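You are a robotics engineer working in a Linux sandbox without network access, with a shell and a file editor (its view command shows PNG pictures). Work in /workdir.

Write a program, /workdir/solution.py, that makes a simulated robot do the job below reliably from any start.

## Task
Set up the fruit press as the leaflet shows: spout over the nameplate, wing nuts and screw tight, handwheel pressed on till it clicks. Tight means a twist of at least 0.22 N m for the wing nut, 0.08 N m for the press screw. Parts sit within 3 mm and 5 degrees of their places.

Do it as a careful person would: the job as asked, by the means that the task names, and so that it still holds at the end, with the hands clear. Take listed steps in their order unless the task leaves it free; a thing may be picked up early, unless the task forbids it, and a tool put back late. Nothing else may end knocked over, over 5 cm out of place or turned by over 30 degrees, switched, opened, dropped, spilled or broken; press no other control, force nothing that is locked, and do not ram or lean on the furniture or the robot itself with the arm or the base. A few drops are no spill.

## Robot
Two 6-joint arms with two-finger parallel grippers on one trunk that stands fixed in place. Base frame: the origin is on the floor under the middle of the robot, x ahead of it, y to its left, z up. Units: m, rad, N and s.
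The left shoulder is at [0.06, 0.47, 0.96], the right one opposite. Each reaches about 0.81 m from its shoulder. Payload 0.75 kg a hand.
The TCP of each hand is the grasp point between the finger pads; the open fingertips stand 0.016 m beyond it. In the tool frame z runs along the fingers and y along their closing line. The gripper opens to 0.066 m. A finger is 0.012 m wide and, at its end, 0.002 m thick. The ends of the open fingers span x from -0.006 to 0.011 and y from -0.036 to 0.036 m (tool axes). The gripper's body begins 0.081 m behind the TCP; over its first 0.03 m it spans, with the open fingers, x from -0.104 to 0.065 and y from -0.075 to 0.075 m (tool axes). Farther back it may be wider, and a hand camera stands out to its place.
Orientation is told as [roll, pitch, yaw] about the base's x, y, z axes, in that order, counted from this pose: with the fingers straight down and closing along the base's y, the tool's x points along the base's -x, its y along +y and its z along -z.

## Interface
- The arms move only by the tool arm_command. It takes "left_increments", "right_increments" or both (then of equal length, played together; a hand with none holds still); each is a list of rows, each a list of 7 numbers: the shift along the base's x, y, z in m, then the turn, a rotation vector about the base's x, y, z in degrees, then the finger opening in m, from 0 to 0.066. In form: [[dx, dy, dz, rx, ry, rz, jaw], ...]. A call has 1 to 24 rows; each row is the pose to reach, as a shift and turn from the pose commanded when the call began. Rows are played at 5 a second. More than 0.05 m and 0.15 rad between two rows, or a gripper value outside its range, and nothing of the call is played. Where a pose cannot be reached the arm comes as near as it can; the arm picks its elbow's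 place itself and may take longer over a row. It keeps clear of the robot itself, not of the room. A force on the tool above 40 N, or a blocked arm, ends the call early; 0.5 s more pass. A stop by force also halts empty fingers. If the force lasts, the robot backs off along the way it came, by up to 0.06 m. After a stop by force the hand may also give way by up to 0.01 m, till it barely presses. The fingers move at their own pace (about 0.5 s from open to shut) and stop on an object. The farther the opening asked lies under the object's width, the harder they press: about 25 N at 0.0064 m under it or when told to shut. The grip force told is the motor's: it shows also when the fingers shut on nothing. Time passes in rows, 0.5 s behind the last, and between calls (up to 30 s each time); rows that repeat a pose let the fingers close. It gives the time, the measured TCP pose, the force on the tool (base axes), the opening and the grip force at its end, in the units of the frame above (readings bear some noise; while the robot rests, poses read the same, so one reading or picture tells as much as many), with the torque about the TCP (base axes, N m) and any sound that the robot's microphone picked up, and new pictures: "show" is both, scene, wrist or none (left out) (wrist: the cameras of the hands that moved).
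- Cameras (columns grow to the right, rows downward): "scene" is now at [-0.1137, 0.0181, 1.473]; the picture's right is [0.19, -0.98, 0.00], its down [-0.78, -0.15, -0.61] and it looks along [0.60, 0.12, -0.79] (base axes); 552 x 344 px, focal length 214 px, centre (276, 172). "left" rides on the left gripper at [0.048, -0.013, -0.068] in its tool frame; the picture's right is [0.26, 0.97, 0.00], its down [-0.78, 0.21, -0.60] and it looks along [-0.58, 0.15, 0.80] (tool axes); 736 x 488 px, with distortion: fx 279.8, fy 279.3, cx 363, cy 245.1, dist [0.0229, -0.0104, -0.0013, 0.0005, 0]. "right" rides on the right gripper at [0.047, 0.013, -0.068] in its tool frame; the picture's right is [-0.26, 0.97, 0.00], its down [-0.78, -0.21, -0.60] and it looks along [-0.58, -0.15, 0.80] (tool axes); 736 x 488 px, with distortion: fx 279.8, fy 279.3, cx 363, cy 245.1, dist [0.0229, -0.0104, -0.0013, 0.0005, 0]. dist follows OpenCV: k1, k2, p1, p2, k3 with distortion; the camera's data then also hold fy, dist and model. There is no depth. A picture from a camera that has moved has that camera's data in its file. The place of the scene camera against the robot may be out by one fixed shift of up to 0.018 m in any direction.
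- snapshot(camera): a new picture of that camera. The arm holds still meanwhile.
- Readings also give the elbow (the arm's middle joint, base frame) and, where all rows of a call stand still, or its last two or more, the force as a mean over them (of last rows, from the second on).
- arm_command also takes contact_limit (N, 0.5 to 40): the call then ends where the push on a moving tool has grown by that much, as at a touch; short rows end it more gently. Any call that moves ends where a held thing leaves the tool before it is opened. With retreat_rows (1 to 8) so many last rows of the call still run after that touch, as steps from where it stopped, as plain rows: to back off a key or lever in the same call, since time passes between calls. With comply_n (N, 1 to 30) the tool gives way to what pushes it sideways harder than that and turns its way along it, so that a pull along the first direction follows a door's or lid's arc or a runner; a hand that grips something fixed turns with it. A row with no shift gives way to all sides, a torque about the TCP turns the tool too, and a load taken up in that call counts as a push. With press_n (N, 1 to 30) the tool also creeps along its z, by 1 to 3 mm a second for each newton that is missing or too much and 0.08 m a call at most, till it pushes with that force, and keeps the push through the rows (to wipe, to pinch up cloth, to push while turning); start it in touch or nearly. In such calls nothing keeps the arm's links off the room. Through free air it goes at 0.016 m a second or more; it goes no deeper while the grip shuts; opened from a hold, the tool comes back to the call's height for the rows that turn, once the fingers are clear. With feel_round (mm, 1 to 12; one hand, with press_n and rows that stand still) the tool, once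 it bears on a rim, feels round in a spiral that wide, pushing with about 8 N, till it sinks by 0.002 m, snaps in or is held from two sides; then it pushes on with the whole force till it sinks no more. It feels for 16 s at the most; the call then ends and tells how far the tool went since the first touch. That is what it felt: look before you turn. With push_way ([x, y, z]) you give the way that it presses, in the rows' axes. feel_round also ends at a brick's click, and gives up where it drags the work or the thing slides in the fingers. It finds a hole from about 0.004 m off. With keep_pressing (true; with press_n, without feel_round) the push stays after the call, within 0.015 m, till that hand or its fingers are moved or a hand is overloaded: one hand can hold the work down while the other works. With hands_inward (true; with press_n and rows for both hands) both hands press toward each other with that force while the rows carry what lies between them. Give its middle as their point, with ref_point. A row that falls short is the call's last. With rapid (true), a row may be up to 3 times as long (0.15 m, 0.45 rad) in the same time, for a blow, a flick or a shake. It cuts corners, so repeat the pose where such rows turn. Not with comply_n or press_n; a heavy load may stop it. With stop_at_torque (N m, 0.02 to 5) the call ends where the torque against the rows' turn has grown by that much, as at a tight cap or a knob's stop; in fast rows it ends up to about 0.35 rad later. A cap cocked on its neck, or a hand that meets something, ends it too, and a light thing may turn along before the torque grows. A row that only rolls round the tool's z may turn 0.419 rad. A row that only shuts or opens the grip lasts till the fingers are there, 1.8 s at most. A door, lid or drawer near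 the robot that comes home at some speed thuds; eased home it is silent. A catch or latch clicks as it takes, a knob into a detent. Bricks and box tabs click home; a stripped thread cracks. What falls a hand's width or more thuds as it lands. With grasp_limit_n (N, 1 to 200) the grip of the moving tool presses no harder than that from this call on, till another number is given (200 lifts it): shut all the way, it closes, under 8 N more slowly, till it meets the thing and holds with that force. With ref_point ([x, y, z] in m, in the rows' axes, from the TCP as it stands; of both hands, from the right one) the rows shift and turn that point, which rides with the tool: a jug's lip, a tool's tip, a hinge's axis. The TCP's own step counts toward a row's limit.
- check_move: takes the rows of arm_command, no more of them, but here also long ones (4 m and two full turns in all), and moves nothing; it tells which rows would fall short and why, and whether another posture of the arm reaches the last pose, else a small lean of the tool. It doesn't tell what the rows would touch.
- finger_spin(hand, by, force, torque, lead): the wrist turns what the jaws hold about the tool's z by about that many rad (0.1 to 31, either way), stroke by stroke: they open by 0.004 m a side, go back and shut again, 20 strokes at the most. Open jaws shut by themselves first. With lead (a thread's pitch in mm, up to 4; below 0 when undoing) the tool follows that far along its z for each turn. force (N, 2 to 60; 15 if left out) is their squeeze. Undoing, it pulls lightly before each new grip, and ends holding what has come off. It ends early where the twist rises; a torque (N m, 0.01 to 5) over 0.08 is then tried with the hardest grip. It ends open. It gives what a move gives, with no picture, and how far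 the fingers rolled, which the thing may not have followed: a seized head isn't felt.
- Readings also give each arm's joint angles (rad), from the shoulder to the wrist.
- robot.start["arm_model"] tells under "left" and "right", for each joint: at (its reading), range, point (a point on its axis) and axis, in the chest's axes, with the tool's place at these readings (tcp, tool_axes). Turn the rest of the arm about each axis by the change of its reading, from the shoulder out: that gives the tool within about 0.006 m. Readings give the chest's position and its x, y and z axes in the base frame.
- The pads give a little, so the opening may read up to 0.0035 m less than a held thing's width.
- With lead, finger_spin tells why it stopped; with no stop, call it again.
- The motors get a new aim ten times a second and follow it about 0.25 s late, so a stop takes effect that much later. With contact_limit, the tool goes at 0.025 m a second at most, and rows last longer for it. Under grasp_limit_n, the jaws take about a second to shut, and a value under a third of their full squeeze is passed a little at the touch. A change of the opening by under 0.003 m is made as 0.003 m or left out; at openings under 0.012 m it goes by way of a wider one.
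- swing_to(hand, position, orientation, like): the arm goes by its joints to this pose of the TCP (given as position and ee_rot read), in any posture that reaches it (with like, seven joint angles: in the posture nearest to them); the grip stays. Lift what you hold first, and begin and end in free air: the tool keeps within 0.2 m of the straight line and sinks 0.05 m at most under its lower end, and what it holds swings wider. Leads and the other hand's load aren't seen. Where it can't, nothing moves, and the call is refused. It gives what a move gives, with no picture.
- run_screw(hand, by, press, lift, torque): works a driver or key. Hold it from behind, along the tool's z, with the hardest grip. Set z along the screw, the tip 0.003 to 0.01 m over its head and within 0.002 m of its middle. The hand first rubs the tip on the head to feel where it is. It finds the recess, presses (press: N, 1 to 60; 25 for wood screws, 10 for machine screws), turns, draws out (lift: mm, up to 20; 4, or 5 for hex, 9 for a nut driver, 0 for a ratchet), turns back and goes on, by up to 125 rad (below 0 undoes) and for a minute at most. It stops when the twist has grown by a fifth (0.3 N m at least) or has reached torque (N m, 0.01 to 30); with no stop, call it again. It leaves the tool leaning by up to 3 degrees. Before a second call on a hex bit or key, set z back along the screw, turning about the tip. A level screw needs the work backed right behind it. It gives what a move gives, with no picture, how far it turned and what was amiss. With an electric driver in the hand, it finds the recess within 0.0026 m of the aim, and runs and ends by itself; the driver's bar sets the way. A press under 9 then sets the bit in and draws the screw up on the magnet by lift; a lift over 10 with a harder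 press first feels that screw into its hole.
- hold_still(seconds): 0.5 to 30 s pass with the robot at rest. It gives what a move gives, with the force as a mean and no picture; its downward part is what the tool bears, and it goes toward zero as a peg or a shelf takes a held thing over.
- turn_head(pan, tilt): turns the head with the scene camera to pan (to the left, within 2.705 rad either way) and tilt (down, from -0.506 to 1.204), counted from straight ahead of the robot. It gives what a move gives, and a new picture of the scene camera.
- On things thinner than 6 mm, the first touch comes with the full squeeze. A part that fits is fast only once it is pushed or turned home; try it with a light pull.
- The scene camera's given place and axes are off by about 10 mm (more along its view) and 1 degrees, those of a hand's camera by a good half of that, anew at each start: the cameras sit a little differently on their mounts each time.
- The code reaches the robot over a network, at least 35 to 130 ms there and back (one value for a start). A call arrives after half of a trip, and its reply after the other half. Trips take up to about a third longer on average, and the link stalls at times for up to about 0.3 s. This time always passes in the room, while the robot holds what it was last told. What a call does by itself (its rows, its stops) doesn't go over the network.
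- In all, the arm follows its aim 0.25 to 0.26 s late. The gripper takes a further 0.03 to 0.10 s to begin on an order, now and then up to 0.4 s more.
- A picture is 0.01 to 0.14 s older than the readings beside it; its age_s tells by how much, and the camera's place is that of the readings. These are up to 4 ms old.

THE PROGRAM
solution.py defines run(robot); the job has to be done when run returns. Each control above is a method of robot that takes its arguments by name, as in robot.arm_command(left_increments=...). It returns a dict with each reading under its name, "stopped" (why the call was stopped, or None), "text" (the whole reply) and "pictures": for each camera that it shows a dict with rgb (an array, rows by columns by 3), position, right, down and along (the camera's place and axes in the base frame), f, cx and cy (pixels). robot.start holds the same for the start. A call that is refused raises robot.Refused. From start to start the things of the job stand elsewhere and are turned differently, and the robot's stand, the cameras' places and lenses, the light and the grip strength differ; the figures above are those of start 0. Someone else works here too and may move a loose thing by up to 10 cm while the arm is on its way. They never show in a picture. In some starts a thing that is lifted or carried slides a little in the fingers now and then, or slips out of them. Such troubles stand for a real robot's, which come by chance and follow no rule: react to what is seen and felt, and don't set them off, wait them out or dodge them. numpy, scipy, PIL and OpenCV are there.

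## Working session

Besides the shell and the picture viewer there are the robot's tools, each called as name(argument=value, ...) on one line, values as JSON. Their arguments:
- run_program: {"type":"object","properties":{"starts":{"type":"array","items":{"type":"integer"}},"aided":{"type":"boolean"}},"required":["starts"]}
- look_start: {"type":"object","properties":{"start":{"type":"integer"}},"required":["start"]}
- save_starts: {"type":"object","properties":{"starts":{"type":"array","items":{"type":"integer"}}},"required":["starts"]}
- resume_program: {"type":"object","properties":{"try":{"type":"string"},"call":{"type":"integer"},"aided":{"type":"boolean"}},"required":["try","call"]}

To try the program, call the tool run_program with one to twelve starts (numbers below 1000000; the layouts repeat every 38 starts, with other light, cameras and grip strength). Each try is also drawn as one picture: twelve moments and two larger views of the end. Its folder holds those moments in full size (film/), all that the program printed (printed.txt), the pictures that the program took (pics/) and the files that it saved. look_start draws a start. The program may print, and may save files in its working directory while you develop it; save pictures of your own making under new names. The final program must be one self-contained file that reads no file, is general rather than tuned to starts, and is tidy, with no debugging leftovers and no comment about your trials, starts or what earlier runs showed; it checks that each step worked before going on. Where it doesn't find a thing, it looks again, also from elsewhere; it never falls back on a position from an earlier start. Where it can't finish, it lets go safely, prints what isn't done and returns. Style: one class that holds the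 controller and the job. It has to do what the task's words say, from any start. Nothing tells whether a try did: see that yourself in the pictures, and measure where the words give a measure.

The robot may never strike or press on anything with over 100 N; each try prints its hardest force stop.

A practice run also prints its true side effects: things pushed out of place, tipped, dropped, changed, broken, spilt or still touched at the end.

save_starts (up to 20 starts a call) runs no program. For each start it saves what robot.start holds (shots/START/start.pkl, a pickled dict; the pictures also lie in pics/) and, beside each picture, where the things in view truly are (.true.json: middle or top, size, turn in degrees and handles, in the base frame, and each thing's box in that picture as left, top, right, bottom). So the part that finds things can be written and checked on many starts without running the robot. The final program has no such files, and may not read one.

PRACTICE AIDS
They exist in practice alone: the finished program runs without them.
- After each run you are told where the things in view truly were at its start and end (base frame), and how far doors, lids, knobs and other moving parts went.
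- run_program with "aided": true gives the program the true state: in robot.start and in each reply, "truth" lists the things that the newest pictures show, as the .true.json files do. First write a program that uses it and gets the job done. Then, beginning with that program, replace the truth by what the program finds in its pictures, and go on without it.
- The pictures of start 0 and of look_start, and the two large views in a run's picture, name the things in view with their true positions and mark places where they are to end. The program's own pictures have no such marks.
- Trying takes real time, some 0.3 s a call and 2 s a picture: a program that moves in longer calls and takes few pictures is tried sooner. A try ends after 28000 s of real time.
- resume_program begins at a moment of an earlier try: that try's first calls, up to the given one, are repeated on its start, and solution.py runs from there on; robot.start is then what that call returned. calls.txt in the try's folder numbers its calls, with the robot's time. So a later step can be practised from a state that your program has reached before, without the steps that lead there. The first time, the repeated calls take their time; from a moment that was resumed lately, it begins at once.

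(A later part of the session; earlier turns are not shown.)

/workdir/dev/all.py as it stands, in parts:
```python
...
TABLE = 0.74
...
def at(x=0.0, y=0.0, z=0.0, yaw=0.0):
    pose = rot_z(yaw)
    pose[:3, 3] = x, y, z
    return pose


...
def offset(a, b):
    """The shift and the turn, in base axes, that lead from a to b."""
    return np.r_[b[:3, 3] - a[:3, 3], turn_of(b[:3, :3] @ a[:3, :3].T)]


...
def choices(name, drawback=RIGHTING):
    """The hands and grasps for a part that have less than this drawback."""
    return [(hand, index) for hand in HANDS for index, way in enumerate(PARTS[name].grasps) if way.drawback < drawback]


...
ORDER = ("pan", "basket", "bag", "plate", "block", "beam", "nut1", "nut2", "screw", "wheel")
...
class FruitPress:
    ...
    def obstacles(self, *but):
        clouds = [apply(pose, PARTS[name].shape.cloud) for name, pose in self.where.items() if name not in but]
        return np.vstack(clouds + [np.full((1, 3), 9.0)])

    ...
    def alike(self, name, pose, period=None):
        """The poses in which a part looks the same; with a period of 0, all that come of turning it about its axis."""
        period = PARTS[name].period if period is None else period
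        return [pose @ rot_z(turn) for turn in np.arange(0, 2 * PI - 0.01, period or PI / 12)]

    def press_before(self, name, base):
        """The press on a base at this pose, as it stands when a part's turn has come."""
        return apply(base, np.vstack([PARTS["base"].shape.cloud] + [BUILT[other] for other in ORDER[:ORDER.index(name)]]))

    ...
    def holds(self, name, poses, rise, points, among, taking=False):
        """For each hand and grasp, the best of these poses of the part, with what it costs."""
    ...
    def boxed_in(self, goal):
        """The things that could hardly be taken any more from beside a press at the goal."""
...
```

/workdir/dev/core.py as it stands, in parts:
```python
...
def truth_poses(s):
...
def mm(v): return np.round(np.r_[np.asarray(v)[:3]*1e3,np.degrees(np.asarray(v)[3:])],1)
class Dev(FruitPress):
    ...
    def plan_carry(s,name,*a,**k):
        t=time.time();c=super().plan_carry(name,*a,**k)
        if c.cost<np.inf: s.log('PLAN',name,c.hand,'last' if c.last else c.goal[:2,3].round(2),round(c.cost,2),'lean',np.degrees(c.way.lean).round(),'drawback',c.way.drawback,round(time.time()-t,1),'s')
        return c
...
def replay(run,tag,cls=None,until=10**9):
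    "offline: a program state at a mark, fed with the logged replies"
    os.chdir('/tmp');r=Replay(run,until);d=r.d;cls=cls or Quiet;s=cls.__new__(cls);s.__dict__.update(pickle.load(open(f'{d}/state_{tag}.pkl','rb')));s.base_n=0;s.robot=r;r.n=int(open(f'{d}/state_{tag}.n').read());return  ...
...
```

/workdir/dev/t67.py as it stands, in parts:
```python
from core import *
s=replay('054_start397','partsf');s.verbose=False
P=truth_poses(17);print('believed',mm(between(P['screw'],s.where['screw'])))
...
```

```bash
cd /workdir && cat src/g_job.py
```

```text
    # ------------------------------------------------------------ the steps of the job

    def place_of(self, name, entering=False):
        """Where a part belongs on the press; on its way in, it keeps to the middle of its mate."""
        place = self.where["base"] @ at(self.studs.get(name, 0.0), 0, PARTS[name].seat)
        if name in MATES:
            mate, height, share = MATES[name]
            place[:2, 3] += max(share, 0.8 * entering) * (apply(self.where[mate], [0, 0, height]) - place[:3, 3])[:2]
        return place

    def in_seat(self, name, pose):
        """Whether a part at this pose is down in its place, and at most has to be centred there."""
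        miss = offset(self.place_of(name), pose) if name in FREE and self.fitted == list(ORDER[:ORDER.index(name)]) else np.ones(6)
        return np.hypot(*miss[:2]) < 0.006 and miss[2] < 0.004 and tilt_of(pose) < 0.075

    def look_round(self, hand, names):
        """Takes a picture, to see how the load is held and where these parts are; gives their fits."""
        view = self.picture(hand)
        if self.held[hand]:
            need(self.check_hold(hand, view).score > 0.4, f"the {self.held[hand].name} is not held as it should be")
        return [self.sight(hand, view, name) for name in names]

    def guides(self, name):
        """The parts that show the way to a part's place."""
        mates = [MATES[name][0]] if name in MATES else []
        return ["base"] + [other for other in ("pan", "beam") if other in self.fitted + mates and other not in mates][-1:] + mates

    def press(self, hand, force, rows, **options):
        """Pushes straight down with a force."""
        self.call("arm_command", **{hand + "_increments": [[0.0] * 6 + [float(self.jaw[hand])]] * rows},
                  press_n=force, push_way=[0.0, 0.0, -1.0], **options)
        self.lose_aim(hand)

    def goals(self, name):
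        """The poses in which a part may be put on the press; on a thread it may begin at any turn."""
        place = self.where["base"] @ at(self.studs.get(name, 0.0), 0, PARTS[name].seat + PARTS[name].proud)
        return self.alike(name, place, 0 if name in THREADS else None)

    def share_studs(self):
        """Gives each nut its stud, such that both are easy to carry."""
        def cost(studs):
            self.studs = studs
            return sum(min(self.plan_carry(name, self.goals(name)).cost, 50) for name in NUTS)

        self.studs = min((dict(zip(NUTS, STUDS)), dict(zip(NUTS, STUDS[::-1]))), key=cost)

    def bring(self, name):
        """Fetches a part; gives the hand that holds it and the turn that it is to have in its place."""
        if name in NUTS and not self.studs:
            self.find_missing()
            self.share_studs()
        carry = self.fetch(name, self.goals(name))
        yaw, period = yaw_of(inverse(self.where["base"]) @ carry.goal), PARTS[name].period
        return carry.hand, rot_z(yaw - (wrap(yaw, period) if period and name not in THREADS else 0))

    def held_over(self, hand, name, turn, height):
        """The tool pose that holds a part so high over its place."""
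        place = self.place_of(name, height > PARTS[name].proud + 0.003)
        return raised(place @ turn @ inverse(self.held[hand].pose), height)

    def line_up(self, hand, name, turn):
        """Carries the held part to just above its place."""
        goal, entry, scores = functools.partial(self.held_over, hand, name, turn), PARTS[name].entry, []
        self.travel(hand, self.standoff(hand, goal(0), entry + 0.03))
        for height in (0.014, 0.004):
            scores += [fit.score for fit in self.look_round(hand, self.guides(name)) if fit.count]
            need(max(scores, default=1) > 0.4, "the press is not where it was")
            self.descend(hand, goal(entry + height))
        self.settle(hand, goal(entry + 0.004))

    def lower(self, hand, name, turn):
        """Lowers the held part into its place, feeling round where it catches, and centres it within its play.  What
        rests on the bag is not pressed down, since that could squeeze the bag aside."""
        goal, spec = functools.partial(self.held_over, hand, name, turn), PARTS[name]
        for _ in range(3):
            self.descend(hand, goal(max(spec.proud, spec.entry - 0.012)), 0.005)
            if self.force(hand)[2] < 6 and self.descend(hand, goal(spec.proud + 0.004), 0.01) < 0.003:
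                self.descend(hand, goal(0.0005 if name in ("plate", "block") else -0.002), 0.005)
            self.look_round(hand, [])
            height = offset(self.place_of(name), self.tool(hand) @ self.held[hand].pose)[2]
            if height < spec.proud + 0.003:
                for _ in range(8 * (name in FREE)):
                    miss = offset(self.tool(hand), goal(min(max(height, 0) + 0.001, spec.proud + 0.002)))
                    if np.hypot(*miss[:2]) > 0.0008 or abs(miss[5]) > 0.03:
                        self.nudge(hand, miss, CLOSE)
                if name in FREE:
                    self.relax(hand)
                return
            self.press(hand, 8, 2, feel_round=4)
            self.jostle(0.002)
            self.look_round(hand, self.guides(name))
        need(False, f"the {name} does not go into its place")

    def seated(self, hand, name, proud):
        """Looks whether a part sits in its place, at most so proud; in doubt, from other sides too."""
        seen, start = False, self.where[name]
        for turn in (None, 0.0, 0.7, -0.7):
            if turn is not None and not self.look_at(hand, apply(start, [0, -0.06 * (name == "pan"), 0]), 0.2, turn, 0.3):
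                continue
            view = self.picture(hand)
            fit = [self.sight(hand, view, other, 0.65) for other in self.guides(name) + [name]][-1]
            if not fit.good and not seen and turn is not None:
                self.note(name, start, STRAY)
                fit = self.sight(hand, view, name, 0.65)
            if fit.good and fit.count >= 25:
                seen, miss, tilt = True, between(self.place_of(name), self.where[name]), tilt_of(self.where[name])
                yaw = wrap(miss[5], PARTS[name].period) if name in ("pan", "beam") else 0.0
                self.log('SEATED', name, mm(miss), np.degrees(tilt))
                aside = max(np.hypot(*miss[:2]), np.hypot(*between(self.where["base"], self.where[name])[:2]) * (name in FREE))
                straight = tilt < (0.13 if name in NUTS else 0.075) and abs(yaw) < 0.05
                if fit.whole and straight and aside < 0.0025 and miss[2] < proud + 0.0027:
                    return True
        if not seen:
            self.lose(name, start[:3, 3])
        return False

    def put_on(self, name):
        """Puts a part in its place, and checks it there."""
        proud = 0.0 if name == "bag" else 1.3 * PARTS[name].proud
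        if not (self.on_press(name) and self.seated(self.nearest(self.where[name][:3, 3]), name, proud)):
            hand, turn = self.bring(name)
            self.clicked = False
            self.look_round(hand, [])
            if not self.in_seat(name, self.tool(hand) @ self.held[hand].pose):
                self.line_up(hand, name, turn)
            self.lower(hand, name, turn)
            self.let_go(hand)
            self.rise(hand, 0.06)
            self.jostle(0.0005)
            need(self.seated(hand, name, proud), f"the {name} does not sit in its place")
        self.fitted.append(name)

    def twist(self, hand):
        """The torque that resists a clockwise roll of the downward tool."""
        return self.reading[hand + "_ft_torque"][2]

    def upright_grip(self, hand, name, wrist):
        """The tool straight above a nut or the screw and flat on its sides, with the wrist near this angle."""
        thread = THREADS[name]
        spot = apply(self.where[name], [0, 0, thread.height])
        tips = max(spot[2], self.where["beam"][2, 3] + thread.floor)
        pose = pointing((*spot[:2], tips + 0.017), yaw_of(self.where[name]) + thread.turn)
        wrist = max(wrist, LOWEST[5] + thread.flats / 2 - 0.1)
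        return pose @ rot_z(round((wrist - self.angles_for(hand, pose)[5]) / thread.flats) * thread.flats)

    def stroke(self, hand, thread, proud):
        """Rolls the wrist on to the end of its range, or till the torque is there: slowly near the seat, and by small
        steps for a while after any resistance."""
        wary, near = 0, self.joints(hand)[5] + (proud - 0.0012) / thread.pitch * 2 * PI
        for _ in range(120):
            left, free = np.array([HIGHEST[5] - 0.35, near]) - self.joints(hand)[5]
            wary = 10 if self.twist(hand) > 0.14 else wary - 1
            if self.twist(hand) >= thread.torque or left < (-0.3 if wary > 0 else 0.05):
                return
            if wary > 0:
                self.play(hand, [self.aim[hand] @ rot_z(0.03)] * 3)
                self.log('more', self.twist(hand), self.joints(hand)[5], backward(hand, self.aim[hand])[5])
            elif not self.roll(hand, self.resting(hand), min(left, max(free, thread.creep)), 0.14 if free > 0.5 else 0.05,
                               stop_at_torque=0.12):
                wary = 4

    def sight_turned(self, hand, name, turned):
        """Looks at a nut or the screw after a stroke, which it may have followed only in part."""
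        thread, view = THREADS[name], self.picture(hand)
        self.loosen(0.0003)
        self.sight(hand, view, "beam")
        pose = self.where[name] @ at(z=-thread.pitch * turned / (2 * PI), yaw=-turned)
        poses = [pose @ rot_z(slip) for slip in np.arange(0, thread.flats, 0.09)]
        need(self.sight_among(hand, view, name, poses, [0.001] * 3 + [0.02, 0.02, 0.12]), f"the {name} is not on its thread")
        return (inverse(self.where["beam"]) @ self.where[name])[2, 3] - PARTS[name].seat + PARTS["beam"].seat

    def tighten(self, name):
        """Turns a nut or the screw down, stroke by stroke, till it is in its seat and takes the torque."""
        hand, thread, turned = self.nearest(self.where[name][:3, 3]), THREADS[name], 0.0
        first = LOWEST[5] + 0.1 + thread.flats / 2
        self.stand_by(hand)
        self.jaw[hand] = 0.054
        self.travel(hand, self.standoff(hand, self.upright_grip(hand, name, first), 0.045))
        self.look_round(hand, ["base"])
        proud = self.sight_turned(hand, name, 0.0)
        self.settle(hand, raised(self.upright_grip(hand, name, self.joints(hand)[5]), 0.025), FAIR, 2)
        self.descend(hand, self.upright_grip(hand, name, self.joints(hand)[5]))
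        for _ in range(30):
            grip = self.upright_grip(hand, name, self.joints(hand)[5])
            if not self.settle(hand, grip, LOOSE, 3):
                need(self.settle(hand, grip, 2 * LOOSE, 3), f"the hand does not come to rest at the {name}")
            self.set_jaw(hand, 0.0)
            need(EMPTY < self.width(hand) < 0.029, f"the {name} is not between the fingers")
            start = self.joints(hand)[5]
            self.stroke(hand, thread, proud)
            tight, turned = self.twist(hand) >= thread.torque, self.joints(hand)[5] - start
            self.log('STROKE', round(turned, 2), self.twist(hand), round(proud * 1e3, 1), self.force(hand), self.width(hand))
            self.relax(hand)
            self.set_jaw(hand, 0.054)
            if not tight:
                self.settle(hand, frame(self.tool(hand)[:3, :3], grip[:3, 3] + 0.008 * UP), 2 * LOOSE, 3)
                flats = (self.joints(hand)[5] - LOWEST[5] - 0.1) // thread.flats
                self.roll(hand, self.aim[hand], -flats * thread.flats, 0.4)
            proud = self.sight_turned(hand, name, turned)
            if tight:
                self.rise(hand, 0.06)
                need(self.seated(hand, name, 0.0), f"the {name} binds short of its seat")
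                return
        need(False, f"the {name} does not get tight")

    def click_home(self):
        """Presses on the handwheel's hub with the shut fingertips, harder and harder, till it clicks."""
        def goal(height):
            hub = apply(self.where["wheel"], [0, 0, 0.0184 + height])
            return pointing(hub, self.bearing(hand, hub)) @ at(-0.004, 0, -0.017)

        hand = self.nearest(self.where["wheel"][:3, 3])
        if not self.clicked:
            self.stand_by(hand)
            self.travel(hand, self.standoff(hand, goal(0), 0.04))
            need(self.look_round(hand, ["base", "beam", "wheel"])[-1].good, "the handwheel is not where it was")
            self.set_jaw(hand, 0.0)
            self.settle(hand, goal(0.008), FAIR, 4)
            self.descend(hand, goal(-0.003), 0.004)
            for force in (12, 20, 26, 30):
                if not self.clicked:
                    self.press(hand, force, 10)
            for _ in range(8):
                if not self.clicked and self.force(hand)[2] < 35:
                    self.nudge(hand, np.r_[0, 0, -0.005, 0, 0, 0], learn=1.0)
            self.rise(hand, 0.05)
            self.set_jaw(hand, OPEN)
        need(self.clicked, "the handwheel does not click")
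        need(self.seated(hand, "wheel", 0.0), "the handwheel does not sit in its place")

    # ------------------------------------------------------------ the whole job

    def free_hand(self, hand):
        """After a mishap: takes the strain off a hand, and lays its load back, or else aside, or notes it as lost."""
        load = self.held[hand]
        self.relax(hand)
        if load and self.width(hand) < EMPTY:
            spot, self.held[hand] = (self.tool(hand) @ load.pose)[:3, 3], None
            if aloft(load.name, load.source) and np.hypot(*(spot - load.source[:3, 3])[:2]) < 0.01:
                self.note(load.name, load.source, [0.002, 0.002, 0.003, 0.03, 0.03, 0.1])
            else:
                self.lose(load.name, spot)
            load = None
        if not load:
            self.set_jaw(hand, min(self.width(hand) + 0.02, OPEN))
        if self.tool(hand)[2, 3] < 1.0:
            self.rise(hand, max(0.05, PARTS[load.name].entry + 0.01) if load else 0.05)
        if load:
            pose, load.returnable = load.source if load.returnable else self.spare_pose(hand), False
            self.set_down(hand, pose)

    def find_press(self):
        """Looks whether the base has been shifted, and moves what stands on it along."""
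        before = self.where["base"]
        hand, doubt = self.nearest(before[:3, 3]), [0.006, 0.006, 0.0004, 0.002, 0.002, 0.05]
        for turn in (0.0, 0.8, -0.8):
            if self.look_at(hand, apply(before, [0, 0, 0.06]), 0.33, turn, 0.4):
                view = self.picture(hand)
                if self.sight(hand, view, "base", 0.68).good or self.sight_among(hand, view, "base", [before], doubt):
                    break
                if self.search(hand, view, "base", before[:3, 3], 0.2):
                    self.note("base", min(self.alike("base", self.where["base"]), key=lambda pose: abs(between(before, pose)[5])), doubt)
                    self.sight(hand, view, "base")
                    break
        for name in [name for name in self.fitted if name in self.where]:
            self.note(name, self.where["base"] @ inverse(before) @ self.where[name], [0.001] * 3 + [0.01, 0.01, 0.03])

    def attempt(self, title, action, tries):
        """Tries a step, clearing up after each mishap; tells whether it worked."""
        for count in range(tries):
            try:
                if count:
                    self.clear_up()
                action()
                self.mark(title.split()[-1] + title[0])
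                return True
            except (RuntimeError, self.robot.Refused, np.linalg.LinAlgError) as trouble:
                print(f"{title}: {trouble}")
                self.log('TROUBLE', title, trouble)
        return False

    def clear_up(self):
        for hand in HANDS:
            if self.held[hand] or np.linalg.norm(offset(self.measured(hand), PARKED[hand])[:3]) > 0.08:
                self.mishaps[hand].append(self.tool(hand))
                self.free_hand(hand)
        if "base" in self.where:
            self.find_press()

    def withdraw(self):
        """Ends with empty hands, clear of everything."""
        for hand in HANDS:
            if self.held[hand]:
                self.free_hand(hand)
            self.park(hand)

    def steps(self):
        yield "find the parts", self.survey
        yield "draw the base within reach", self.tow
        yield "find the nameplate", self.face_base
        for name in ORDER:
            yield f"put on the {name}", functools.partial(self.put_on, name)
            if name in THREADS:
                yield f"tighten the {name}", functools.partial(self.tighten, name)
        yield "press the handwheel home", self.click_home

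    def work(self, skip=0):
        steps = list(self.steps())[skip:]
        while steps and self.attempt(*steps[0], 6):
            steps.pop(0)
        self.attempt("withdraw", self.withdraw, 3)
        print("Not done: " + "; ".join(title for title, _ in steps) if steps else "The fruit press is set up.")


def run(robot):
    FruitPress(robot).work()
```

```bash
cd /workdir && cat src/f_skill.py | sed -n 1,420p
```

```text
    # ------------------------------------------------------------ taking and setting down

    def alike(self, name, pose, period=None):
        """The poses in which a part looks the same; with a period of 0, all that come of turning it about its axis."""
        period = PARTS[name].period if period is None else period
        return [pose @ rot_z(turn) for turn in np.arange(0, 2 * PI - 0.01, period or PI / 12)]

    def press_before(self, name, base):
        """The press on a base at this pose, as it stands when a part's turn has come."""
        return apply(base, np.vstack([PARTS["base"].shape.cloud] + [BUILT[other] for other in ORDER[:ORDER.index(name)]]))

    def strain(self, hand, pose, rise):
        """How awkward a tool pose is, together with the rise from it; infinite beyond reach."""
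        low = self.angles_for(hand, pose)
        joints = leeway(low)
        if joints >= 0:
            joints = min(joints, leeway(self.angles_for(hand, raised(pose, rise))))
        if joints < 0:
            return np.inf
        mishaps = sum((np.abs(offset(pose, other)) < (0.03, 0.03, 0.08, 0.3, 0.3, 0.3)).all() for other in self.mishaps[hand])
        return 1.5 * mishaps + PI - tilt_of(pose) + 0.1 * abs(low[5]) + 0.1 * abs(low[3]) + 6 * max(0.2 - joints, 0)

    def holds(self, name, poses, rise, points, among, taking=False):
        """For each hand and grasp, the best of these poses of the part, with what it costs."""
        found = {}
        for hand, index in among:
            way, best = PARTS[name].grasps[index], Record(cost=np.inf)
            grip, jaw = (way.pose, way.opening) if taking else (way.hold, way.release)
            if self.headroom(poses[0] @ grip, jaw, False) < -0.0015:
                continue
            for strain, k in sorted((self.strain(hand, pose @ grip, rise), k) for k, pose in enumerate(poses)):
                if strain >= best.cost:
                    break
                room = min(self.clearance(raised(poses[k] @ grip, height), jaw, points) for height in (0, 0.015, 0.035, 0.06))
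                room = min(room, forearm_clearance(hand, backward(hand, poses[k] @ grip), points) - 0.005)
                cost = strain + max(0.007 - room, 0) / 0.005 + way.drawback + 4 * abs((poses[k] @ grip)[2, 1])
                if room > 0.001 and cost < best.cost and self.headroom(poses[k] @ grip, jaw) > -0.0015:
                    best = found[hand, index] = Record(cost=cost, pose=poses[k])
        return found

    def carry_between(self, name, sources, targets):
        """The cheapest carry with a hand and grasp that suit both ends."""
        carries = [Record(hand=hand, way=PARTS[name].grasps[index], source=sources[hand, index].pose, goal=target.pose,
                          cost=sources[hand, index].cost + target.cost)
                   for (hand, index), target in targets.items() if (hand, index) in sources]
        return min(carries, key=lambda carry: carry.cost, default=Record(cost=np.inf))

    def free_poses(self, name, keep_off):
        """Ways to lay a part on the table, within where things stood at first, and the room it has at each."""
        spec, (low, high) = PARTS[name], self.table
        taken = np.ones(tuple(((high - low) / CELL + 2).astype(int))[::-1], np.uint8)
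        for other, pose in [item for item in self.where.items() if item[0] != name] + [("base", pose) for pose in keep_off]:
            cv2.fillConvexPoly(taken, ((apply(pose, PARTS[other].footprint)[:, :2] - low) / CELL).round().astype(np.int32), 0)
        rooms = cv2.distanceTransform(taken, cv2.DIST_L2, 5).T * CELL
        inner = (spec.footprint + spec.footprint.mean(0)) / 2
        spots, found = np.mgrid[low[0]:high[0]:0.015, low[1]:high[1]:0.015].reshape(2, -1).T, []
        for yaw in np.arange(0, max(spec.period, 0.1) - 0.01, PI / 8):
            rims = spots[:, None] + apply(rot_z(yaw) @ spec.rest, np.vstack([spec.footprint, inner]))[:, :2]
            inside = ((rims > low) & (rims < high)).all((1, 2)) & ((spots > low + 0.05) & (spots < high - (0, 0.05))).all(1)
            room = rooms[tuple(((rims[inside] - low) / CELL).round().astype(int).T)].min(0)
            found.append(np.c_[spots[inside], np.full(len(room), yaw), room][room > 0.015])
        return np.vstack(found)

    def stopovers(self, name, legs, keep_off):
        """Poses in which a part may wait between two carries, given what their hands and grasps cost; the likeliest first."""
        free = self.free_poses(name, keep_off)
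        worry = 25 * np.maximum(0.05 - free[:, 3], 0) + 15 * np.maximum(PLATFORM[0] + 0.09 - free[:, 0], 0)
        spans = {hand: np.linalg.norm(free[:, :2] - SHOULDER[hand][:2], axis=1) for hand in HANDS}
        for costs in legs:
            worry += np.min([cost + 10 * np.maximum(np.abs(spans[hand] - 0.43) - 0.11, 0) for (hand, _), cost in costs.items()], 0)
        worry += np.random.default_rng(0).uniform(0, 0.2, len(free))
        if name in NUTS and "beam" in self.fitted:
            for x, yaw in itertools.product((-0.055, 0.055), np.arange(8) * PI / 8):
                yield self.where["beam"] @ at(x, 0, 0.0158, yaw)
        for _ in range(min(200, len(free))):
            x, y, yaw, _ = free[worry.argmin()]
            worry += 0.7 * (np.hypot(free[:, 0] - x, free[:, 1] - y) < 0.06) * (1 + 9 * (free[:, 2] == yaw))
            yield at(x, y, TABLE, yaw) @ PARTS[name].rest

    def spare_pose(self, hand):
        """A free place on the table to which a hand can bring its load as it holds it."""
        load, points = self.held[hand], self.obstacles()
        for spot in self.stopovers(load.name, [{(hand, 0): 0.0}], ()):
            for pose in self.alike(load.name, spot):
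                tool = pose @ inverse(load.pose)
                if (self.strain(hand, tool, 0.04) < np.inf and self.clearance(tool, OPEN, points) > 0.015
                        and self.headroom(tool, load.release) > -0.0015):
                    return pose
        return load.source

    def plan_carry(self, name, goals, keep_off=()):
        """The next carry that takes a part toward one of the goals: straight there, or by way of a stopover.
        Without goals it goes to a spot that is clear of the base at the poses to keep off."""
        def cheapest(found):
            return {key: found[key].cost for hand in HANDS
                    for key in sorted((key for key in found if key[0] == hand), key=lambda key: found[key].cost)[:5]}

        spec, points = PARTS[name], self.obstacles(name)
        firm = choices(name, 1)
        sources = self.holds(name, self.alike(name, self.where[name]), 0.03, points, choices(name), True)
        targets = self.holds(name, goals, spec.entry - spec.proud + 0.012, points, firm) if goals else {}
        best = self.carry_between(name, sources, targets)
        best.last = True
        if best.cost < 2.5 or not sources or (goals and not targets):
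            return best
        first = cheapest(sources)
        second = cheapest(targets) or {key: 0.0 for key in firm if spec.grasps[key[1]].lean < 0.01}
        around = np.vstack([points] + [self.press_before(name, pose) for pose in keep_off[-1:]])
        for count, pose in enumerate(self.stopovers(name, (first, second), keep_off)):
            if count > 40 and best.cost < count / 16:
                break
            alike = self.alike(name, pose)
            carry = self.carry_between(name, sources, self.holds(name, alike, 0.03, points, first))
            if carry.cost + 1 < best.cost:
                onward = self.holds(name, alike, 0.03, around, second, True)
                carry.cost += 1 + aloft(name, pose) + self.carry_between(name, onward, targets or onward).cost
                carry.last = False
                best = min(best, carry, key=lambda option: option.cost)
        return best

    def plan_righting(self, name, keep_off):
        """The carry that turns a toppled part as far upright as the table lets the hand lean; let go just above the
        table, it tips on from there."""
        spec, pose, points = PARTS[name], self.where[name], self.obstacles(name)
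        poses = self.alike(name, pose) if pose[2, 2] < -0.95 else [pose]
        sources = self.holds(name, poses, 0.03, points, choices(name, np.inf), True)
        need(sources, f"there is no way to take the toppled {name}")
        spots = self.stopovers(name, [{key: hold.cost for key, hold in sources.items()}], keep_off)
        best = Record(cost=np.inf)
        for spot in itertools.islice((spot for spot in spots if not aloft(name, spot)), 8):
            for tilt in np.radians([18, 48, 72, 90]):
                poses = [spot @ at(z=0.008, yaw=yaw) @ tipped(spec.shape, tilt) for yaw in np.arange(12) * PI / 6]
                carry = self.carry_between(name, sources, self.holds(name, poses, 0.03, points, sources))
                carry.cost, carry.last = carry.cost + 3 * tilt**2, False
                best = min(best, carry, key=lambda option: option.cost)
        return best

    def inspect(self, hand, name, least=0.55):
        return self.sight(hand, self.picture(hand), name, least)

    def standoff(self, hand, pose, rise):
        """A pose this much higher than the given one, drawn back toward the shoulder if need be."""
        back = unit((SHOULDER[hand] - pose[:3, 3]) * [1, 1, 0])
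        options = [at(*(back * k * 0.01 + UP * rise)) @ pose for k in range(8)]
        return next((option for option in options if leeway(self.angles_for(hand, option)) > 0), options[-1])

    def descend(self, hand, goal, stride=0.015):
        """Lowers the tool to the goal, or till it bears on something; gives how much higher it stopped."""
        for _ in range(20):
            miss = offset(self.tool(hand), goal)
            if -miss[2] < 0.0008:
                break
            down = np.clip(-0.8 * miss[2], 0.0015, stride)
            self.nudge(hand, np.r_[miss[:2], -down, miss[3:]], FINE * [1, 1, 0.3, 1, 1, 1])
            held_up = offset(self.tool(hand), goal)[2] - miss[2] < 0.7 * down
            if self.force(hand)[2] > (6 if held_up else 12):
                break
        return -offset(self.tool(hand), goal)[2]

    def rise(self, hand, height):
        """Lifts the tool, straight up at first."""
        goal = self.standoff(hand, self.tool(hand), height)
        if height > 0.035:
            self.nudge(hand, np.r_[0, 0, 0.025, 0, 0, 0])
        self.nudge(hand, offset(self.tool(hand), goal))

    def check_hold(self, hand, view):
        """Fits the held part, to see how it sits in the fingers; if need be, allows for it having slid."""
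        load, best = self.held[hand], Record(score=-1.0)
        for pose, doubt in [(load.pose, HOLD_DOUBT), (load.pose, 2.5 * HOLD_DOUBT)] + [(pose, 2.5 * HOLD_DOUBT) for pose in load.skewed]:
            if best.score < 0.72:
                slides = np.array([between(pose, step(0.01 * six) @ pose) / 0.01 for six in np.diag(doubt)])
                fit = fit_part(view, load.name, inverse(self.seat(hand)) @ pose, slides.T @ slides, self.screens(hand, load.name))
                best = fit if fit.score > best.score + 0.07 else best
        if best.score > 0.5:
            load.pose = self.seat(hand) @ best.pose
        return best

    def check_neighbours(self, hand, view, name):
        """Finds anew the loose things near a part that do not show where they were."""
        for other in [other for other in self.where if other not in self.fitted + ["base", name]]:
            spot = self.where[other][:3, 3]
            if np.linalg.norm(spot - self.where[name][:3, 3]) < 0.25:
                fit = self.match(hand, view, other)
                if fit.share > 0.7 and fit.score < 0.4:
                    self.search(hand, view, other, spot, 0.14)

    def take(self, carry, name):
        """Picks a part up, or finds that it is gone."""
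        hand, way, spec = carry.hand, carry.way, PARTS[name]
        grip = inverse(self.where[name]) @ carry.source @ way.pose
        self.stand_by(hand)
        self.jaw[hand] = OPEN
        self.travel(hand, self.standoff(hand, self.where[name] @ grip, 0.06))
        view = self.picture(hand)
        if not self.sight(hand, view, name, 0.45).good:
            if not self.search(hand, view, name, self.where[name][:3, 3], 0.14):
                self.lose(name, self.where[name][:3, 3])
            return False
        self.check_neighbours(hand, view, name)
        if self.clearance(self.where[name] @ grip, way.opening, self.obstacles(name)) < -0.002:
            return False
        self.jaw[hand] = way.opening
        top = apply(self.where[name], spec.shape.corners)[:, 2].max()
        above = top + 0.008 - apply(self.where[name] @ grip, [0.004, 0, 0.017])[2]
        self.nudge(hand, offset(self.tool(hand), raised(self.where[name] @ grip, above + 0.008)))
        fit = self.inspect(hand, name, 0.45)
        if fit.count > 40 and fit.score < 0.25:
            self.lose(name, self.where[name][:3, 3])
            return False
        goal = self.where[name] @ grip
        self.settle(hand, raised(goal, above), FAIR, 3)
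        need(self.descend(hand, goal) < 0.004, f"the fingers do not get round the {name}")
        self.settle(hand, goal, FAIR, 2)
        self.set_jaw(hand, 0.0)
        miss = (inverse(self.tool(hand)) @ goal)[:3, 3] * [1, 0, 1]
        poses = [at(*miss) @ inverse(pose) for pose in (way.hold, way.pose)]
        self.held[hand] = Record(name=name, pose=poses[0], skewed=poses[1:] * way.skewed, release=way.release,
                                 source=carry.source, returnable=level(name, carry.source))
        height = max(0.035, self.on_press(name) * (spec.entry + 0.01))
        del self.where[name]
        need(self.width(hand) > EMPTY, f"the {name} is not between the fingers")
        if carry.last and self.in_seat(name, carry.source):
            carry.goal = carry.goal if spec.period else carry.source
            if abs(offset(carry.source, carry.goal)[5]) < 0.2:
                return True
        self.rise(hand, height)
        under = PLATFORM[0] + 0.01 - apply(self.tool(hand) @ self.held[hand].pose, spec.shape.corners)[:, 0].min()
        if under > 0:
            self.nudge(hand, np.r_[under, 0, 0, 0, 0, 0])
        return True

    def let_go(self, hand):
        """Opens the fingers.  The bag, whose lean is hard to see, comes to stand upright."""
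        load, self.held[hand] = self.held[hand], None
        pose = self.tool(hand) @ load.pose
        if load.name == "bag":
            self.note(load.name, at(*pose[:3, 3], yaw_of(pose)), [0.002, 0.002, 0.001, 0.005, 0.005, 0.06])
        else:
            self.note(load.name, pose, [0.002, 0.002, 0.002, 0.03, 0.03, 0.06])
        self.set_jaw(hand, load.release)

    def set_down(self, hand, pose):
        """Lays the held part down, feeling for the touch; one that is to tip over is let go at the pose, and sought anew."""
        load = self.held[hand]
        tipping = abs(tilt_of(pose) - tilt_of(PARTS[load.name].rest)) > 0.3 and bool(PARTS[load.name].falls)
        self.check_hold(hand, self.picture(hand))
        self.travel(hand, self.standoff(hand, pose @ inverse(load.pose), 0.04))
        self.check_hold(hand, self.picture(hand))
        self.descend(hand, raised(pose @ inverse(load.pose), 0.012))
        self.descend(hand, raised(pose @ inverse(load.pose), 0.0 if tipping else -0.012), 0.004)
        self.let_go(hand)
        if tipping:
            self.lose(load.name, pose[:3, 3])
        elif not aloft(load.name, pose):
            self.lay_flat(load.name, self.where[load.name], 0.004)
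        self.rise(hand, 0.06)
        if not tipping:
            self.inspect(hand, load.name)

    def fetch(self, name, goals, keep_off=()):
        """Gets a part into the hand that can bring it to one of the goals, and gives that carry.  Without goals it
        lays the part aside."""
        for _ in range(6):
            self.find_missing()
            carry = self.plan_righting(name, keep_off) if toppled(name, self.where[name]) else self.plan_carry(name, goals, keep_off)
            need(carry.cost < np.inf, f"there is no way to carry the {name}")
            if self.take(carry, name):
                if not carry.last:
                    self.set_down(carry.hand, carry.goal)
                if carry.last or not goals:
                    return carry
        need(False, f"the {name} could not be fetched")
```

```bash
cd /workdir && cat dev/core.py && ls -d tries/* 2>/dev/null | tail -30; ls; cat dev/t66.py dev/t65.py
```

```text
import sys,os;sys.path.insert(0,'/workdir/dev')
from harness import *
import glob
exec(compile(''.join(open(f).read() for f in sorted(glob.glob('/workdir/src/*.py'))),'/workdir/dev/all.py','exec'))
open('/workdir/dev/all.py','w').write(''.join(open(f).read() for f in sorted(glob.glob('/workdir/src/*.py'))))
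def pose_of(t):
    T=at(*t['centre'][:2],TABLE,np.radians(t['yaw']))
    if t['name']=='juice pan': T=T@at(0,.015)
    if t['name']=='press screw': T=at(*t['centre'],np.radians(t['yaw']+180))@rot_y(np.radians(79))@at(z=-.032)
    return T
def truth_poses(s):
    from lays import lay
    out={}
    for t in lay(s%38):
        if t['name'] not in NAMES: continue
        n=NAMES[t['name']];n=n if n!='nut' else 'nut2' if 'nut1' in out else 'nut1';T=at(*t['centre'][:2],TABLE,np.radians(t['yaw']))
        if n=='pan': T=T@at(0,.015)
        if n=='screw': T=at(*t['centre'],np.radians(t['yaw']+180))@rot_y(np.radians(79))@at(z=-.032)
        out[n]=T
    return out
def mm(v): return np.round(np.r_[np.asarray(v)[:3]*1e3,np.degrees(np.asarray(v)[3:])],1)
class Dev(FruitPress):
    "keeps overlays of the fits, and checkpoints"
    base_n=0;verbose=True
    def log(s,*a):
        with open('dev.txt','a') as f: print(s.robot.n+s.base_n,*a,file=f)
    def picture(s,hand):
        v=super().picture(hand);v.n=s.robot.n;v.hand=hand;return v
    def keep(s,hand,view,name,fit):
        px=visible_edges(view,PARTS[name].shape,fit.pose,s.screens(hand,name))[2]
        with open('fits.pkl','ab') as f: pickle.dump((getattr(view,'n',0),hand,name,fit.score,px),f)
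    def sight(s,hand,view,name,*a,**k):
        before=offset(s.tool(hand),s.where[name]);f=super().sight(hand,view,name,*a,**k);s.keep(hand,view,name,f)
        f.count and s.log('sight',hand,name,round(f.score,2),f.count,round(f.surprise,1),f.good,mm(offset(s.tool(hand),s.where[name])-before)[:3]);return f
    def check_hold(s,hand,view):
        b=s.held[hand].pose;f=super().check_hold(hand,view);s.keep(hand,view,s.held[hand].name,f)
        s.log('hold',s.held[hand].name,round(f.score,2),f.count,mm(between(b,s.held[hand].pose)),'w',s.width(hand));return f
    def settle(s,hand,goal,*a,**k):
        n=s.robot.n;b=mm(offset(goal,s.tool(hand)));r=super().settle(hand,goal,*a,**k);s.log('settle',r,s.robot.n-n,b,'->',mm(offset(goal,s.tool(hand))));return r
    def descend(s,hand,goal,*a,**k):
        n=s.robot.n;r=super().descend(hand,goal,*a,**k);s.log('descend',s.robot.n-n,mm(offset(goal,s.tool(hand))),s.force(hand));return r
    def call(s,name,**k):
        r=super().call(name,**k)
        if r.get('stopped') or r.get('heard') or 'out of reach' in r['text']: s.log('STOP',[l[:110] for l in r['text'].split('\n') if not l.startswith(('left_','right_','clock','chest','head','right j','left j'))])
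        return r
    def plan_carry(s,name,*a,**k):
        t=time.time();c=super().plan_carry(name,*a,**k)
        if c.cost<np.inf: s.log('PLAN',name,c.hand,'last' if c.last else c.goal[:2,3].round(2),round(c.cost,2),'lean',np.degrees(c.way.lean).round(),'drawback',c.way.drawback,round(time.time()-t,1),'s')
        return c
    def true_note(s,name):
        T=s.reading.get('truth') or [];b=[t for t in T if t['name']=='press base']
        if not b: return ''
        B=pose_of(b[0]);return [(mm(between(B,pose_of({**t,'name':t['name'].replace('press screw','')})))[[0,1,5]].tolist(),t['centre'][2],t['tilt']) for t in T if NAMES.get(t['name'])==name.rstrip('12') and t['centre'][2]>.775]
    def mark(s,tag):
        n=s.robot.n+s.base_n;s.log('MARK',tag,s.reading['clock'],s.true_note(tag[:-1]));pickle.dump({k:v for k,v in s.__dict__.items() if k!='robot'},open(f'state_{tag}.pkl','wb'))
        open(f'state_{tag}.n','w').write(str(n))
def resume(robot,run,tag,cls=Dev):
    d=glob.glob(f'/workdir/runs/{run}*')[0];s=cls.__new__(cls);s.__dict__.update(pickle.load(open(f'{d}/state_{tag}.pkl','rb')));s.robot=Logger(robot);s.base_n=int(open(f'{d}/state_{tag}.n').read());return s
def fits(run):
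    d=glob.glob(f'/workdir/runs/{run}*')[0];out=[]
    with open(d+'/fits.pkl','rb') as f:
        try:
            while 1: out.append(pickle.load(f))
        except EOFError: pass
    return d,out
def show(run,ns,cols=3,scale=.75,box=None,centre=None):
    d,F=fits(run);ims=[]
    for n in ns:
        for f in glob.glob(f'{d}/im{n:04d}_*.png'):
            fs=[x for x in F if x[0]==n];px=np.vstack([x[4] for x in fs]+[np.zeros((0,2))])
            ims.append(overlay(cv2.imread(f)[:,:,::-1],px,scale,box,f'{n} '+' '.join(f'{x[2]}{x[3]:.2f}' for x in fs),centre))
    mosaic(ims,cols=cols)

def hull_of(P):
    c=np.vstack([apply(p,PARTS[n].footprint)[:,:2] for n,p in P.items()]);return np.maximum(c.min(0)-.03,[PLATFORM[0]+.01,-9]),np.minimum(c.max(0)+.03,[c[:,0].min()+.40,9])
def replay(run,tag,cls=None,until=10**9):
    "offline: a program state at a mark, fed with the logged replies"
    os.chdir('/tmp');r=Replay(run,until);d=r.d;cls=cls or Quiet;s=cls.__new__(cls);s.__dict__.update(pickle.load(open(f'{d}/state_{tag}.pkl','rb')));s.base_n=0;s.robot=r;r.n=int(open(f'{d}/state_{tag}.n').read());return s
class Quiet(Dev):
    def log(s,*a): s.verbose and print(s.robot.n,*a)
    def keep(s,*a): pass
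    def mark(s,*a): pass
data
dev
pics
runs
shots
solution.py
src
start0
"jumps of the bag under the plate; believed height at the true touch"
from core import *
import re
H={k:[] for k in FREE}
for d in sorted(glob.glob('/workdir/runs/0[345]*')):
    if not os.path.exists(d+'/state_platep.pkl') or not os.path.exists(d+'/state_bagp.pkl'): continue
    run=d.split('/')[-1];d,L=readlog(run);txt=open(d+'/dev.txt').read()
    marks=[(int(n),t) for n,t in re.findall(r'(\d+) MARK (\w+)',txt)];M={t:n for n,t in marks}
    if M['bagp']>=len(L): continue
    last=None
    for n in range(M['bagp'],len(L)):
        T={NAMES.get(t['name']):t for t in L[n][2].get('truth') or []}
        if 'bag' in T and 'base' in T:
            v=np.array([T[k]['centre'][:2] for k in('bag','base')])*1e3
            if last is not None and np.hypot(*(v-last[1])[0])>1.9 and np.hypot(*((v-last[1])[0]-(v-last[1])[1]))>1.9: print(run,last[0],n,next((t for m,t in marks if m>=n),'end'),(v-last[1]).round().tolist(),L[n][0],[k for k in L[n][1] if 'incr' not in k],[L[n][2].get(h+'_force') for h in HANDS])
            last=n,v
    if int(run[:3])>=40:
        for k in FREE:
            if k+'p' in M:
                x=[l for l in txt.split('\n') if ' descend ' in l and int(l.split()[0])<=M[k+'p']][-1]
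                g=re.match(r'\d+ descend (\d+) \[(.*?)\] \[(.*?)\]',x);H[k].append([int(g[1]),float(g[2].split()[2])-2,float(g[3].split()[2])])
for k in H: print(k,len(H[k]),'calls, believed height, force at percentiles 0,10,50,90,100');print(np.percentile(H[k],[0,10,50,90,100],axis=0).T.round(1))
"plate and bag, call by call, while the plate is put in"
from core import *
import re
for run in sys.argv[1:]:
    d,L=readlog(run);txt=open(d+'/dev.txt').read();m={t:int(n) for n,t in re.findall(r'(\d+) MARK (\w+)',txt)};print(run)
    hand=re.findall(r'PLAN plate (\w+) last',txt)[-1]
    for n in range(m['platep']-26,m['platep']+1):
        r=L[n][2];T={NAMES.get(t['name']):t for t in r.get('truth') or []}
        if 'base' not in T or 'plate' not in T or T['plate']['centre'][2]>.86: continue
        rel=lambda k:((np.array(T[k]['centre'])-[*T['base']['centre'][:2],0])*1e3).round().astype(int).tolist()+[T[k]['tilt']] if k in T else None
        print(' ',n,L[n][0][:4],'plate',rel('plate'),'bag',rel('bag'),'F',r.get(hand+'_force'),r.get(hand+'_position'),r.get(hand+'_gripper_width'))
```

```bash
cd /workdir && cat > dev/t68.py <<'E'
"layout 17: is the screw laid aside, for small errors of its place and the goal?"
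from core import *
s=replay('054_start397','partsf');s.verbose=False
P=truth_poses(17);rng=np.random.default_rng(0)
print({k:mm(offset(at(),v))[[0,1,5]].tolist() for k,v in P.items()})
def ba(name,goal):
    poses, every = s.alike(name, s.where[name]), choices(name)
    later = np.vstack([s.obstacles("base", *ORDER[:ORDER.index(name) + 1]), s.press_before(name, goal)])
    return [round(min([np.inf] + [hold.cost for hold in s.holds(name, poses, 0.03, points, every, True).values()]),2) for points in (s.obstacles(name), later)]
for k in range(12):
    s.where['screw']=at(*rng.normal(0,.004,2))@P['screw']
    goal=at(.33+rng.normal(0,.006),.041+rng.normal(0,.006),TABLE,np.radians(-93+rng.normal(0,3)))
    s.where['base']=P['base'];a=ba('screw',goal)
    s.where['base']=goal;b=ba('screw',goal)
    c=s.plan_carry('screw',[],[goal]).cost
    print(a,b,s.boxed_in(goal),round(c,2))
E
cd dev && time python3 t68.py; cd /workdir; ls runs | tail -30; cat runs/059_start1043*/printed.txt
```

```text
{'base': [445.0, 146.0, -78.0], 'pan': [503.3, 408.6, -107.0], 'basket': [485.0, -72.0, -83.0], 'bag': [447.0, -361.0, -2.0], 'plate': [506.0, 576.0, 15.0], 'block': [333.0, 392.0, 38.0], 'beam': [294.0, 85.0, 86.0], 'nut1': [255.0, 252.0, 110.0], 'nut2': [583.0, -179.0, -48.0], 'screw': [571.0, 26.7, 22.6], 'wheel': [356.0, -275.0, 6.0], 'holder': [396.0, -175.0, -90.0]}
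[inf, inf] [np.float64(4.23), inf] ['screw'] 7.79
[inf, inf] [np.float64(4.16), inf] ['beam', 'screw'] 7.71
[inf, np.float64(4.04)] [np.float64(3.37), np.float64(4.04)] ['beam'] 6.92
[inf, inf] [np.float64(3.4), inf] ['screw'] 6.98
[inf, np.float64(3.29)] [np.float64(3.29), np.float64(3.29)] [] 6.44
[inf, inf] [inf, inf] [] inf
[inf, inf] [np.float64(3.36), inf] ['screw'] 6.91
[inf, inf] [inf, inf] [] inf
[inf, np.float64(3.22)] [np.float64(3.19), np.float64(3.22)] ['beam'] 6.23
[inf, np.float64(3.27)] [np.float64(3.27), np.float64(3.27)] [] 6.39
[inf, inf] [inf, inf] ['beam'] inf
[inf, inf] [np.float64(3.73), inf] ['screw'] 7.3
057_start1026
057_start1027
057_start1028
057_start1029
057_start1030
057_start1031
057_start1032
057_start1033
057_start1034
057_start1035
058_start418
058_start419
058_start420
058_start421
058_start422
058_start423
058_start424
058_start426
059_start1036
059_start1037
059_start1038
059_start1039
059_start1040
059_start1041
059_start1042
059_start1043
059_start1044
059_start1045
059_start1046
059_start1047
put on the screw: there is no way to carry the screw
put on the screw: there is no way to carry the screw
put on the screw: there is no way to carry the screw
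put on the screw: there is no way to carry the screw
put on the screw: there is no way to carry the screw
put on the screw: there is no way to carry the screw
Not done: put on the screw; tighten the screw; put on the wheel; press the handwheel home
real	1m2.071s
user	1m40.635s
sys	0m2.475s
```

```bash
cd /workdir && grep -l plan_tow dev/*.py; for f in $(grep -l plan_tow dev/t*.py | tail -2); do echo "## $f"; cat $f; done; grep -n "def forearm_clearance" -A22 src/*.py; grep -n "def __init__" -A25 src/e_ctl.py; grep -n "def clearance" -A16 src/*.py; grep -n "forearm_clearance" src/*.py
```

```text
dev/all.py
dev/t6.py
## dev/t6.py
import sys; sys.path.insert(0,'/workdir/dev')
from core import *
from exp import draw_plan
for S in (list(range(38)) if len(sys.argv)<3 else eval(sys.argv[2]))[int(sys.argv[1])::2]:
  st=pickle.load(open(f'/workdir/shots/{S}/start.pkl','rb'));s=FruitPress(Record(start=st))
  P=truth_poses(S)
  if S==25: P['nut2']=at(.559,-.082,TABLE,2.2)
  if S==26: P['nut2']=at(.52,.554,TABLE,-2.16)
  s.table=hull_of(P);s.table[0][0]=max(P['holder'][0,3]-.19,.2)
  for n,p in P.items(): s.note(n,p,[.001]*6)
  t=time.time();print(S,end=' ');studs=[-.1,.1]
  R=[];FruitPress.log=lambda q,*a:R.append(f'\n   {a[1]} {[float(c) for c in a[2] if c>2.5]}');goal=s.plan_tow();print(round(time.time()-t),'s',end=' ');poses=s.tow_way(goal)
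  print('tow',mm(offset(s.where['base'],goal))[[0,1,5]].astype(int),'jut',round(s.jut(goal)*1e3),end=' ')
  box=s.boxed_in(goal)
  for name in box+[n for n in s.in_way(poses) if n not in box]:
      c=s.plan_carry(name,[],poses)
      if c.cost==np.inf: print(name,'STUCK',end=' ');continue
      print(f'{name}{"#"*(name in box)}>{c.cost:.1f}',end=' ');s.where[name]=c.goal
  for k in range(20):
      if s.out_of_reach(s.where['base'])<0 and np.linalg.norm(s.next_pull(s.where['base'],goal)[1])<.02: break
      side,way=s.next_pull(s.where['base'],goal);h,g=s.plan_pull(side,way);print(h[0] if h else 'X',end='');s.where['base']=s.towed(s.where['base'],side,way)[-1]
  for name in s.boxed_in(s.where['base']):
      c=s.plan_carry(name,[],[s.where['base']]);print(f' {name}##>{c.cost:.1f}',end=' ')
      if c.cost<np.inf: s.where[name]=c.goal
  draw_plan(S,P,s,Record(poses=poses));print(' |',end=' ')
  for name in ORDER:
    spec=PARTS[name];o=''
    if name=='nut1': s.find_missing=lambda:0;s.share_studs()
    for k in range(3):
      c=s.plan_carry(name,s.goals(name))
      if c.cost==np.inf:
        o+='FAIL';pts=s.obstacles(name);ev=list(itertools.product(HANDS,range(len(spec.grasps))))
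        a=s.holds(name,s.alike(name,s.where[name]),.03,pts,ev,True);b=s.holds(name,s.goals(name),spec.entry-spec.proud+.012,pts,ev)
        pickle.dump({k:v for k,v in s.__dict__.items() if k not in('robot','find_missing')},open(f'/tmp/fail{S}{name}.pkl','wb'))
        f=lambda d:[(h[0],i,round(np.degrees(spec.grasps[i].lean)),round(float(d[h,i].cost),1)) for h,i in sorted(d,key=lambda k:d[k].cost)[:8]]
        print('\n',name,s.where[name][:2,3],round(np.degrees(yaw_of(s.where[name]))),'base',s.where['base'][:2,3],round(np.degrees(yaw_of(s.where['base']))),'\n src',f(a),'\n tgt',f(b));break
      o+=f'{c.hand[0]}{c.cost:.1f}'+('*' if c.way.drawback>.5 else '')+('' if c.last else '^' if c.goal[2,3]>.8 else '>');s.where[name]=c.goal
      if c.last: break
    if len(o)>4 or o=='FAIL' or c.cost>2.6: print(name,o,end=' ')
    s.where[name]=s.place_of(name);s.fitted.append(name)
  print(*R*(len(R)>1),flush=True)
src/a_geom.py:144:def forearm_clearance(hand, q, points):
src/a_geom.py-145-    """How far the forearm keeps from those of the points that are high enough to matter."""
src/a_geom.py-146-    x, y, z = apply(inverse(elbow_frame(hand, q)), points[points[:, 2] > TABLE + 0.1]).T
src/a_geom.py-147-    return np.sqrt(x**2 + y**2 + (z - np.clip(z, 0, FOREARM)) ** 2).min(initial=1.0) - 0.035
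src/a_geom.py-148-
src/a_geom.py-149-
src/a_geom.py-150-def backward(hand, pose):
src/a_geom.py-151-    """The joint angles for a tool pose; beyond reach, those of the stretched arm."""
src/a_geom.py-152-    wrist = pose[:3, 3] - HAND * pose[:3, 2] - SHOULDER[hand]
src/a_geom.py-153-    elbow = np.arccos(np.clip((wrist @ wrist - UPPER_ARM**2 - FOREARM**2) / (2 * UPPER_ARM * FOREARM), -1, 1))
src/a_geom.py-154-    upper = np.arctan2(np.hypot(*wrist[:2]), wrist[2])
src/a_geom.py-155-    upper -= np.arctan2(FOREARM * np.sin(elbow), UPPER_ARM + FOREARM * np.cos(elbow))
src/a_geom.py-156-    waist = np.arctan2(wrist[1], wrist[0])
src/a_geom.py-157-    rest = (rot_z(waist) @ rot_y(upper + elbow)).T[:3, :3] @ pose[:3, :3]
src/a_geom.py-158-    return np.array([waist, upper - ELBOW_BEND, elbow + ELBOW_BEND, np.arctan2(rest[1, 2], rest[0, 2]),
src/a_geom.py-159-                     np.arccos(np.clip(rest[2, 2], -1, 1)), np.arctan2(rest[2, 1], -rest[2, 0])])
src/a_geom.py-160-
src/a_geom.py-161-
src/a_geom.py-162-def leeway(q):
src/a_geom.py-163-    """How far the joints are from their limits, the stretched elbow and the straight wrist (rad)."""
src/a_geom.py-164-    return min((q - LOWEST).min(), (HIGHEST - q).min(), q[2] - ELBOW_BEND - 0.42)
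src/a_geom.py-165-
src/a_geom.py-166-
4:    def __init__(self, robot):
5-        self.robot = robot
6-        self.reading = robot.start
7-        self.aim = {hand: self.measured(hand) for hand in HANDS}
8-        self.jaw = dict.fromkeys(HANDS, OPEN)
9-        self.lens = {hand: inverse(self.measured(hand)) @ camera_pose(robot.start["pictures"][hand]) for hand in HANDS}
10-        self.held = dict.fromkeys(HANDS)
11-        self.mishaps = {hand: [] for hand in HANDS}
12-        self.chance = np.random.default_rng(0)
13-        self.fitted, self.studs, self.table, self.surveys, self.clicked = [], {}, None, 0, False
14-        self.slots = {name: slice(36 + 6 * i, 42 + 6 * i) for i, name in enumerate(PARTS)}
15-        self.slots.update(left=slice(0, 18), right=slice(18, 36))
16-        self.forget()
17-
18-    def forget(self):
19-        """Knows nothing of the parts' places, nor of the arms' errors."""
20-        self.where, self.lost, self.hints, self.followed, self.votes = {}, {}, [], [], 0.0
21-        self.seat_known, self.calibrated = dict.fromkeys(HANDS, False), dict.fromkeys(HANDS, False)
22-        self.error = {hand: np.zeros(18) for hand in HANDS}
23-        self.spread = np.diag(np.r_[ARM_DOUBT, ARM_DOUBT, np.ones(6 * len(PARTS))] ** 2)
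24-        self.last_seen_from = {hand: self.measured(hand) for hand in HANDS}
25-
26-    # ------------------------------------------------------------ readings and calibration
27-
28-    def call(self, name, **arguments):
29-        reply = getattr(self.robot, name)(**arguments)
src/e_ctl.py:337:    def clearance(self, pose, jaw, points, load=None):
src/e_ctl.py-338-        """How far the gripper at this pose, with a load, keeps from these points and from the table."""
src/e_ctl.py-339-        bodies = [(gripper(round(jaw / MM)), pose)] + ([(PARTS[load.name].shape, pose @ load.pose)] if load else [])
src/e_ctl.py-340-        least = 0.05
src/e_ctl.py-341-        for shape, place in bodies:
src/e_ctl.py-342-            local = apply(inverse(place), points)
src/e_ctl.py-343-            local = local[((local > shape.corners.min(0) - least) & (local < shape.corners.max(0) + least)).all(1)]
src/e_ctl.py-344-            least = min(least, distance(shape, local).min()) if len(local) else least
src/e_ctl.py-345-        return least
src/e_ctl.py-346-
src/e_ctl.py-347-    def headroom(self, pose, jaw, platform=True, load=None):
src/e_ctl.py-348-        """How far the gripper and its load are above the table, and clear of the robot's own platform."""
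src/e_ctl.py-349-        corners = apply(pose, gripper(round(jaw / MM)).corners)
src/e_ctl.py-350-        if load:
src/e_ctl.py-351-            corners = np.vstack([corners, apply(pose @ load.pose, PARTS[load.name].shape.corners)])
src/e_ctl.py-352-        beside = np.maximum(corners[:, 0] - PLATFORM[0], corners[:, 2] - PLATFORM[1]).min() if platform else np.inf
src/e_ctl.py-353-        return min(corners[:, 2].min() - TABLE, beside)
src/a_geom.py:144:def forearm_clearance(hand, q, points):
src/e_ctl.py:363:                       forearm_clearance(hand, true, points))
src/e_find.py:216:                if min(self.clearance(pose, OPEN, points), forearm_clearance(hand, backward(hand, pose), points)) > 0.025:
src/f_skill.py:35:                room = min(room, forearm_clearance(hand, backward(hand, poses[k] @ grip), points) - 0.005)
```

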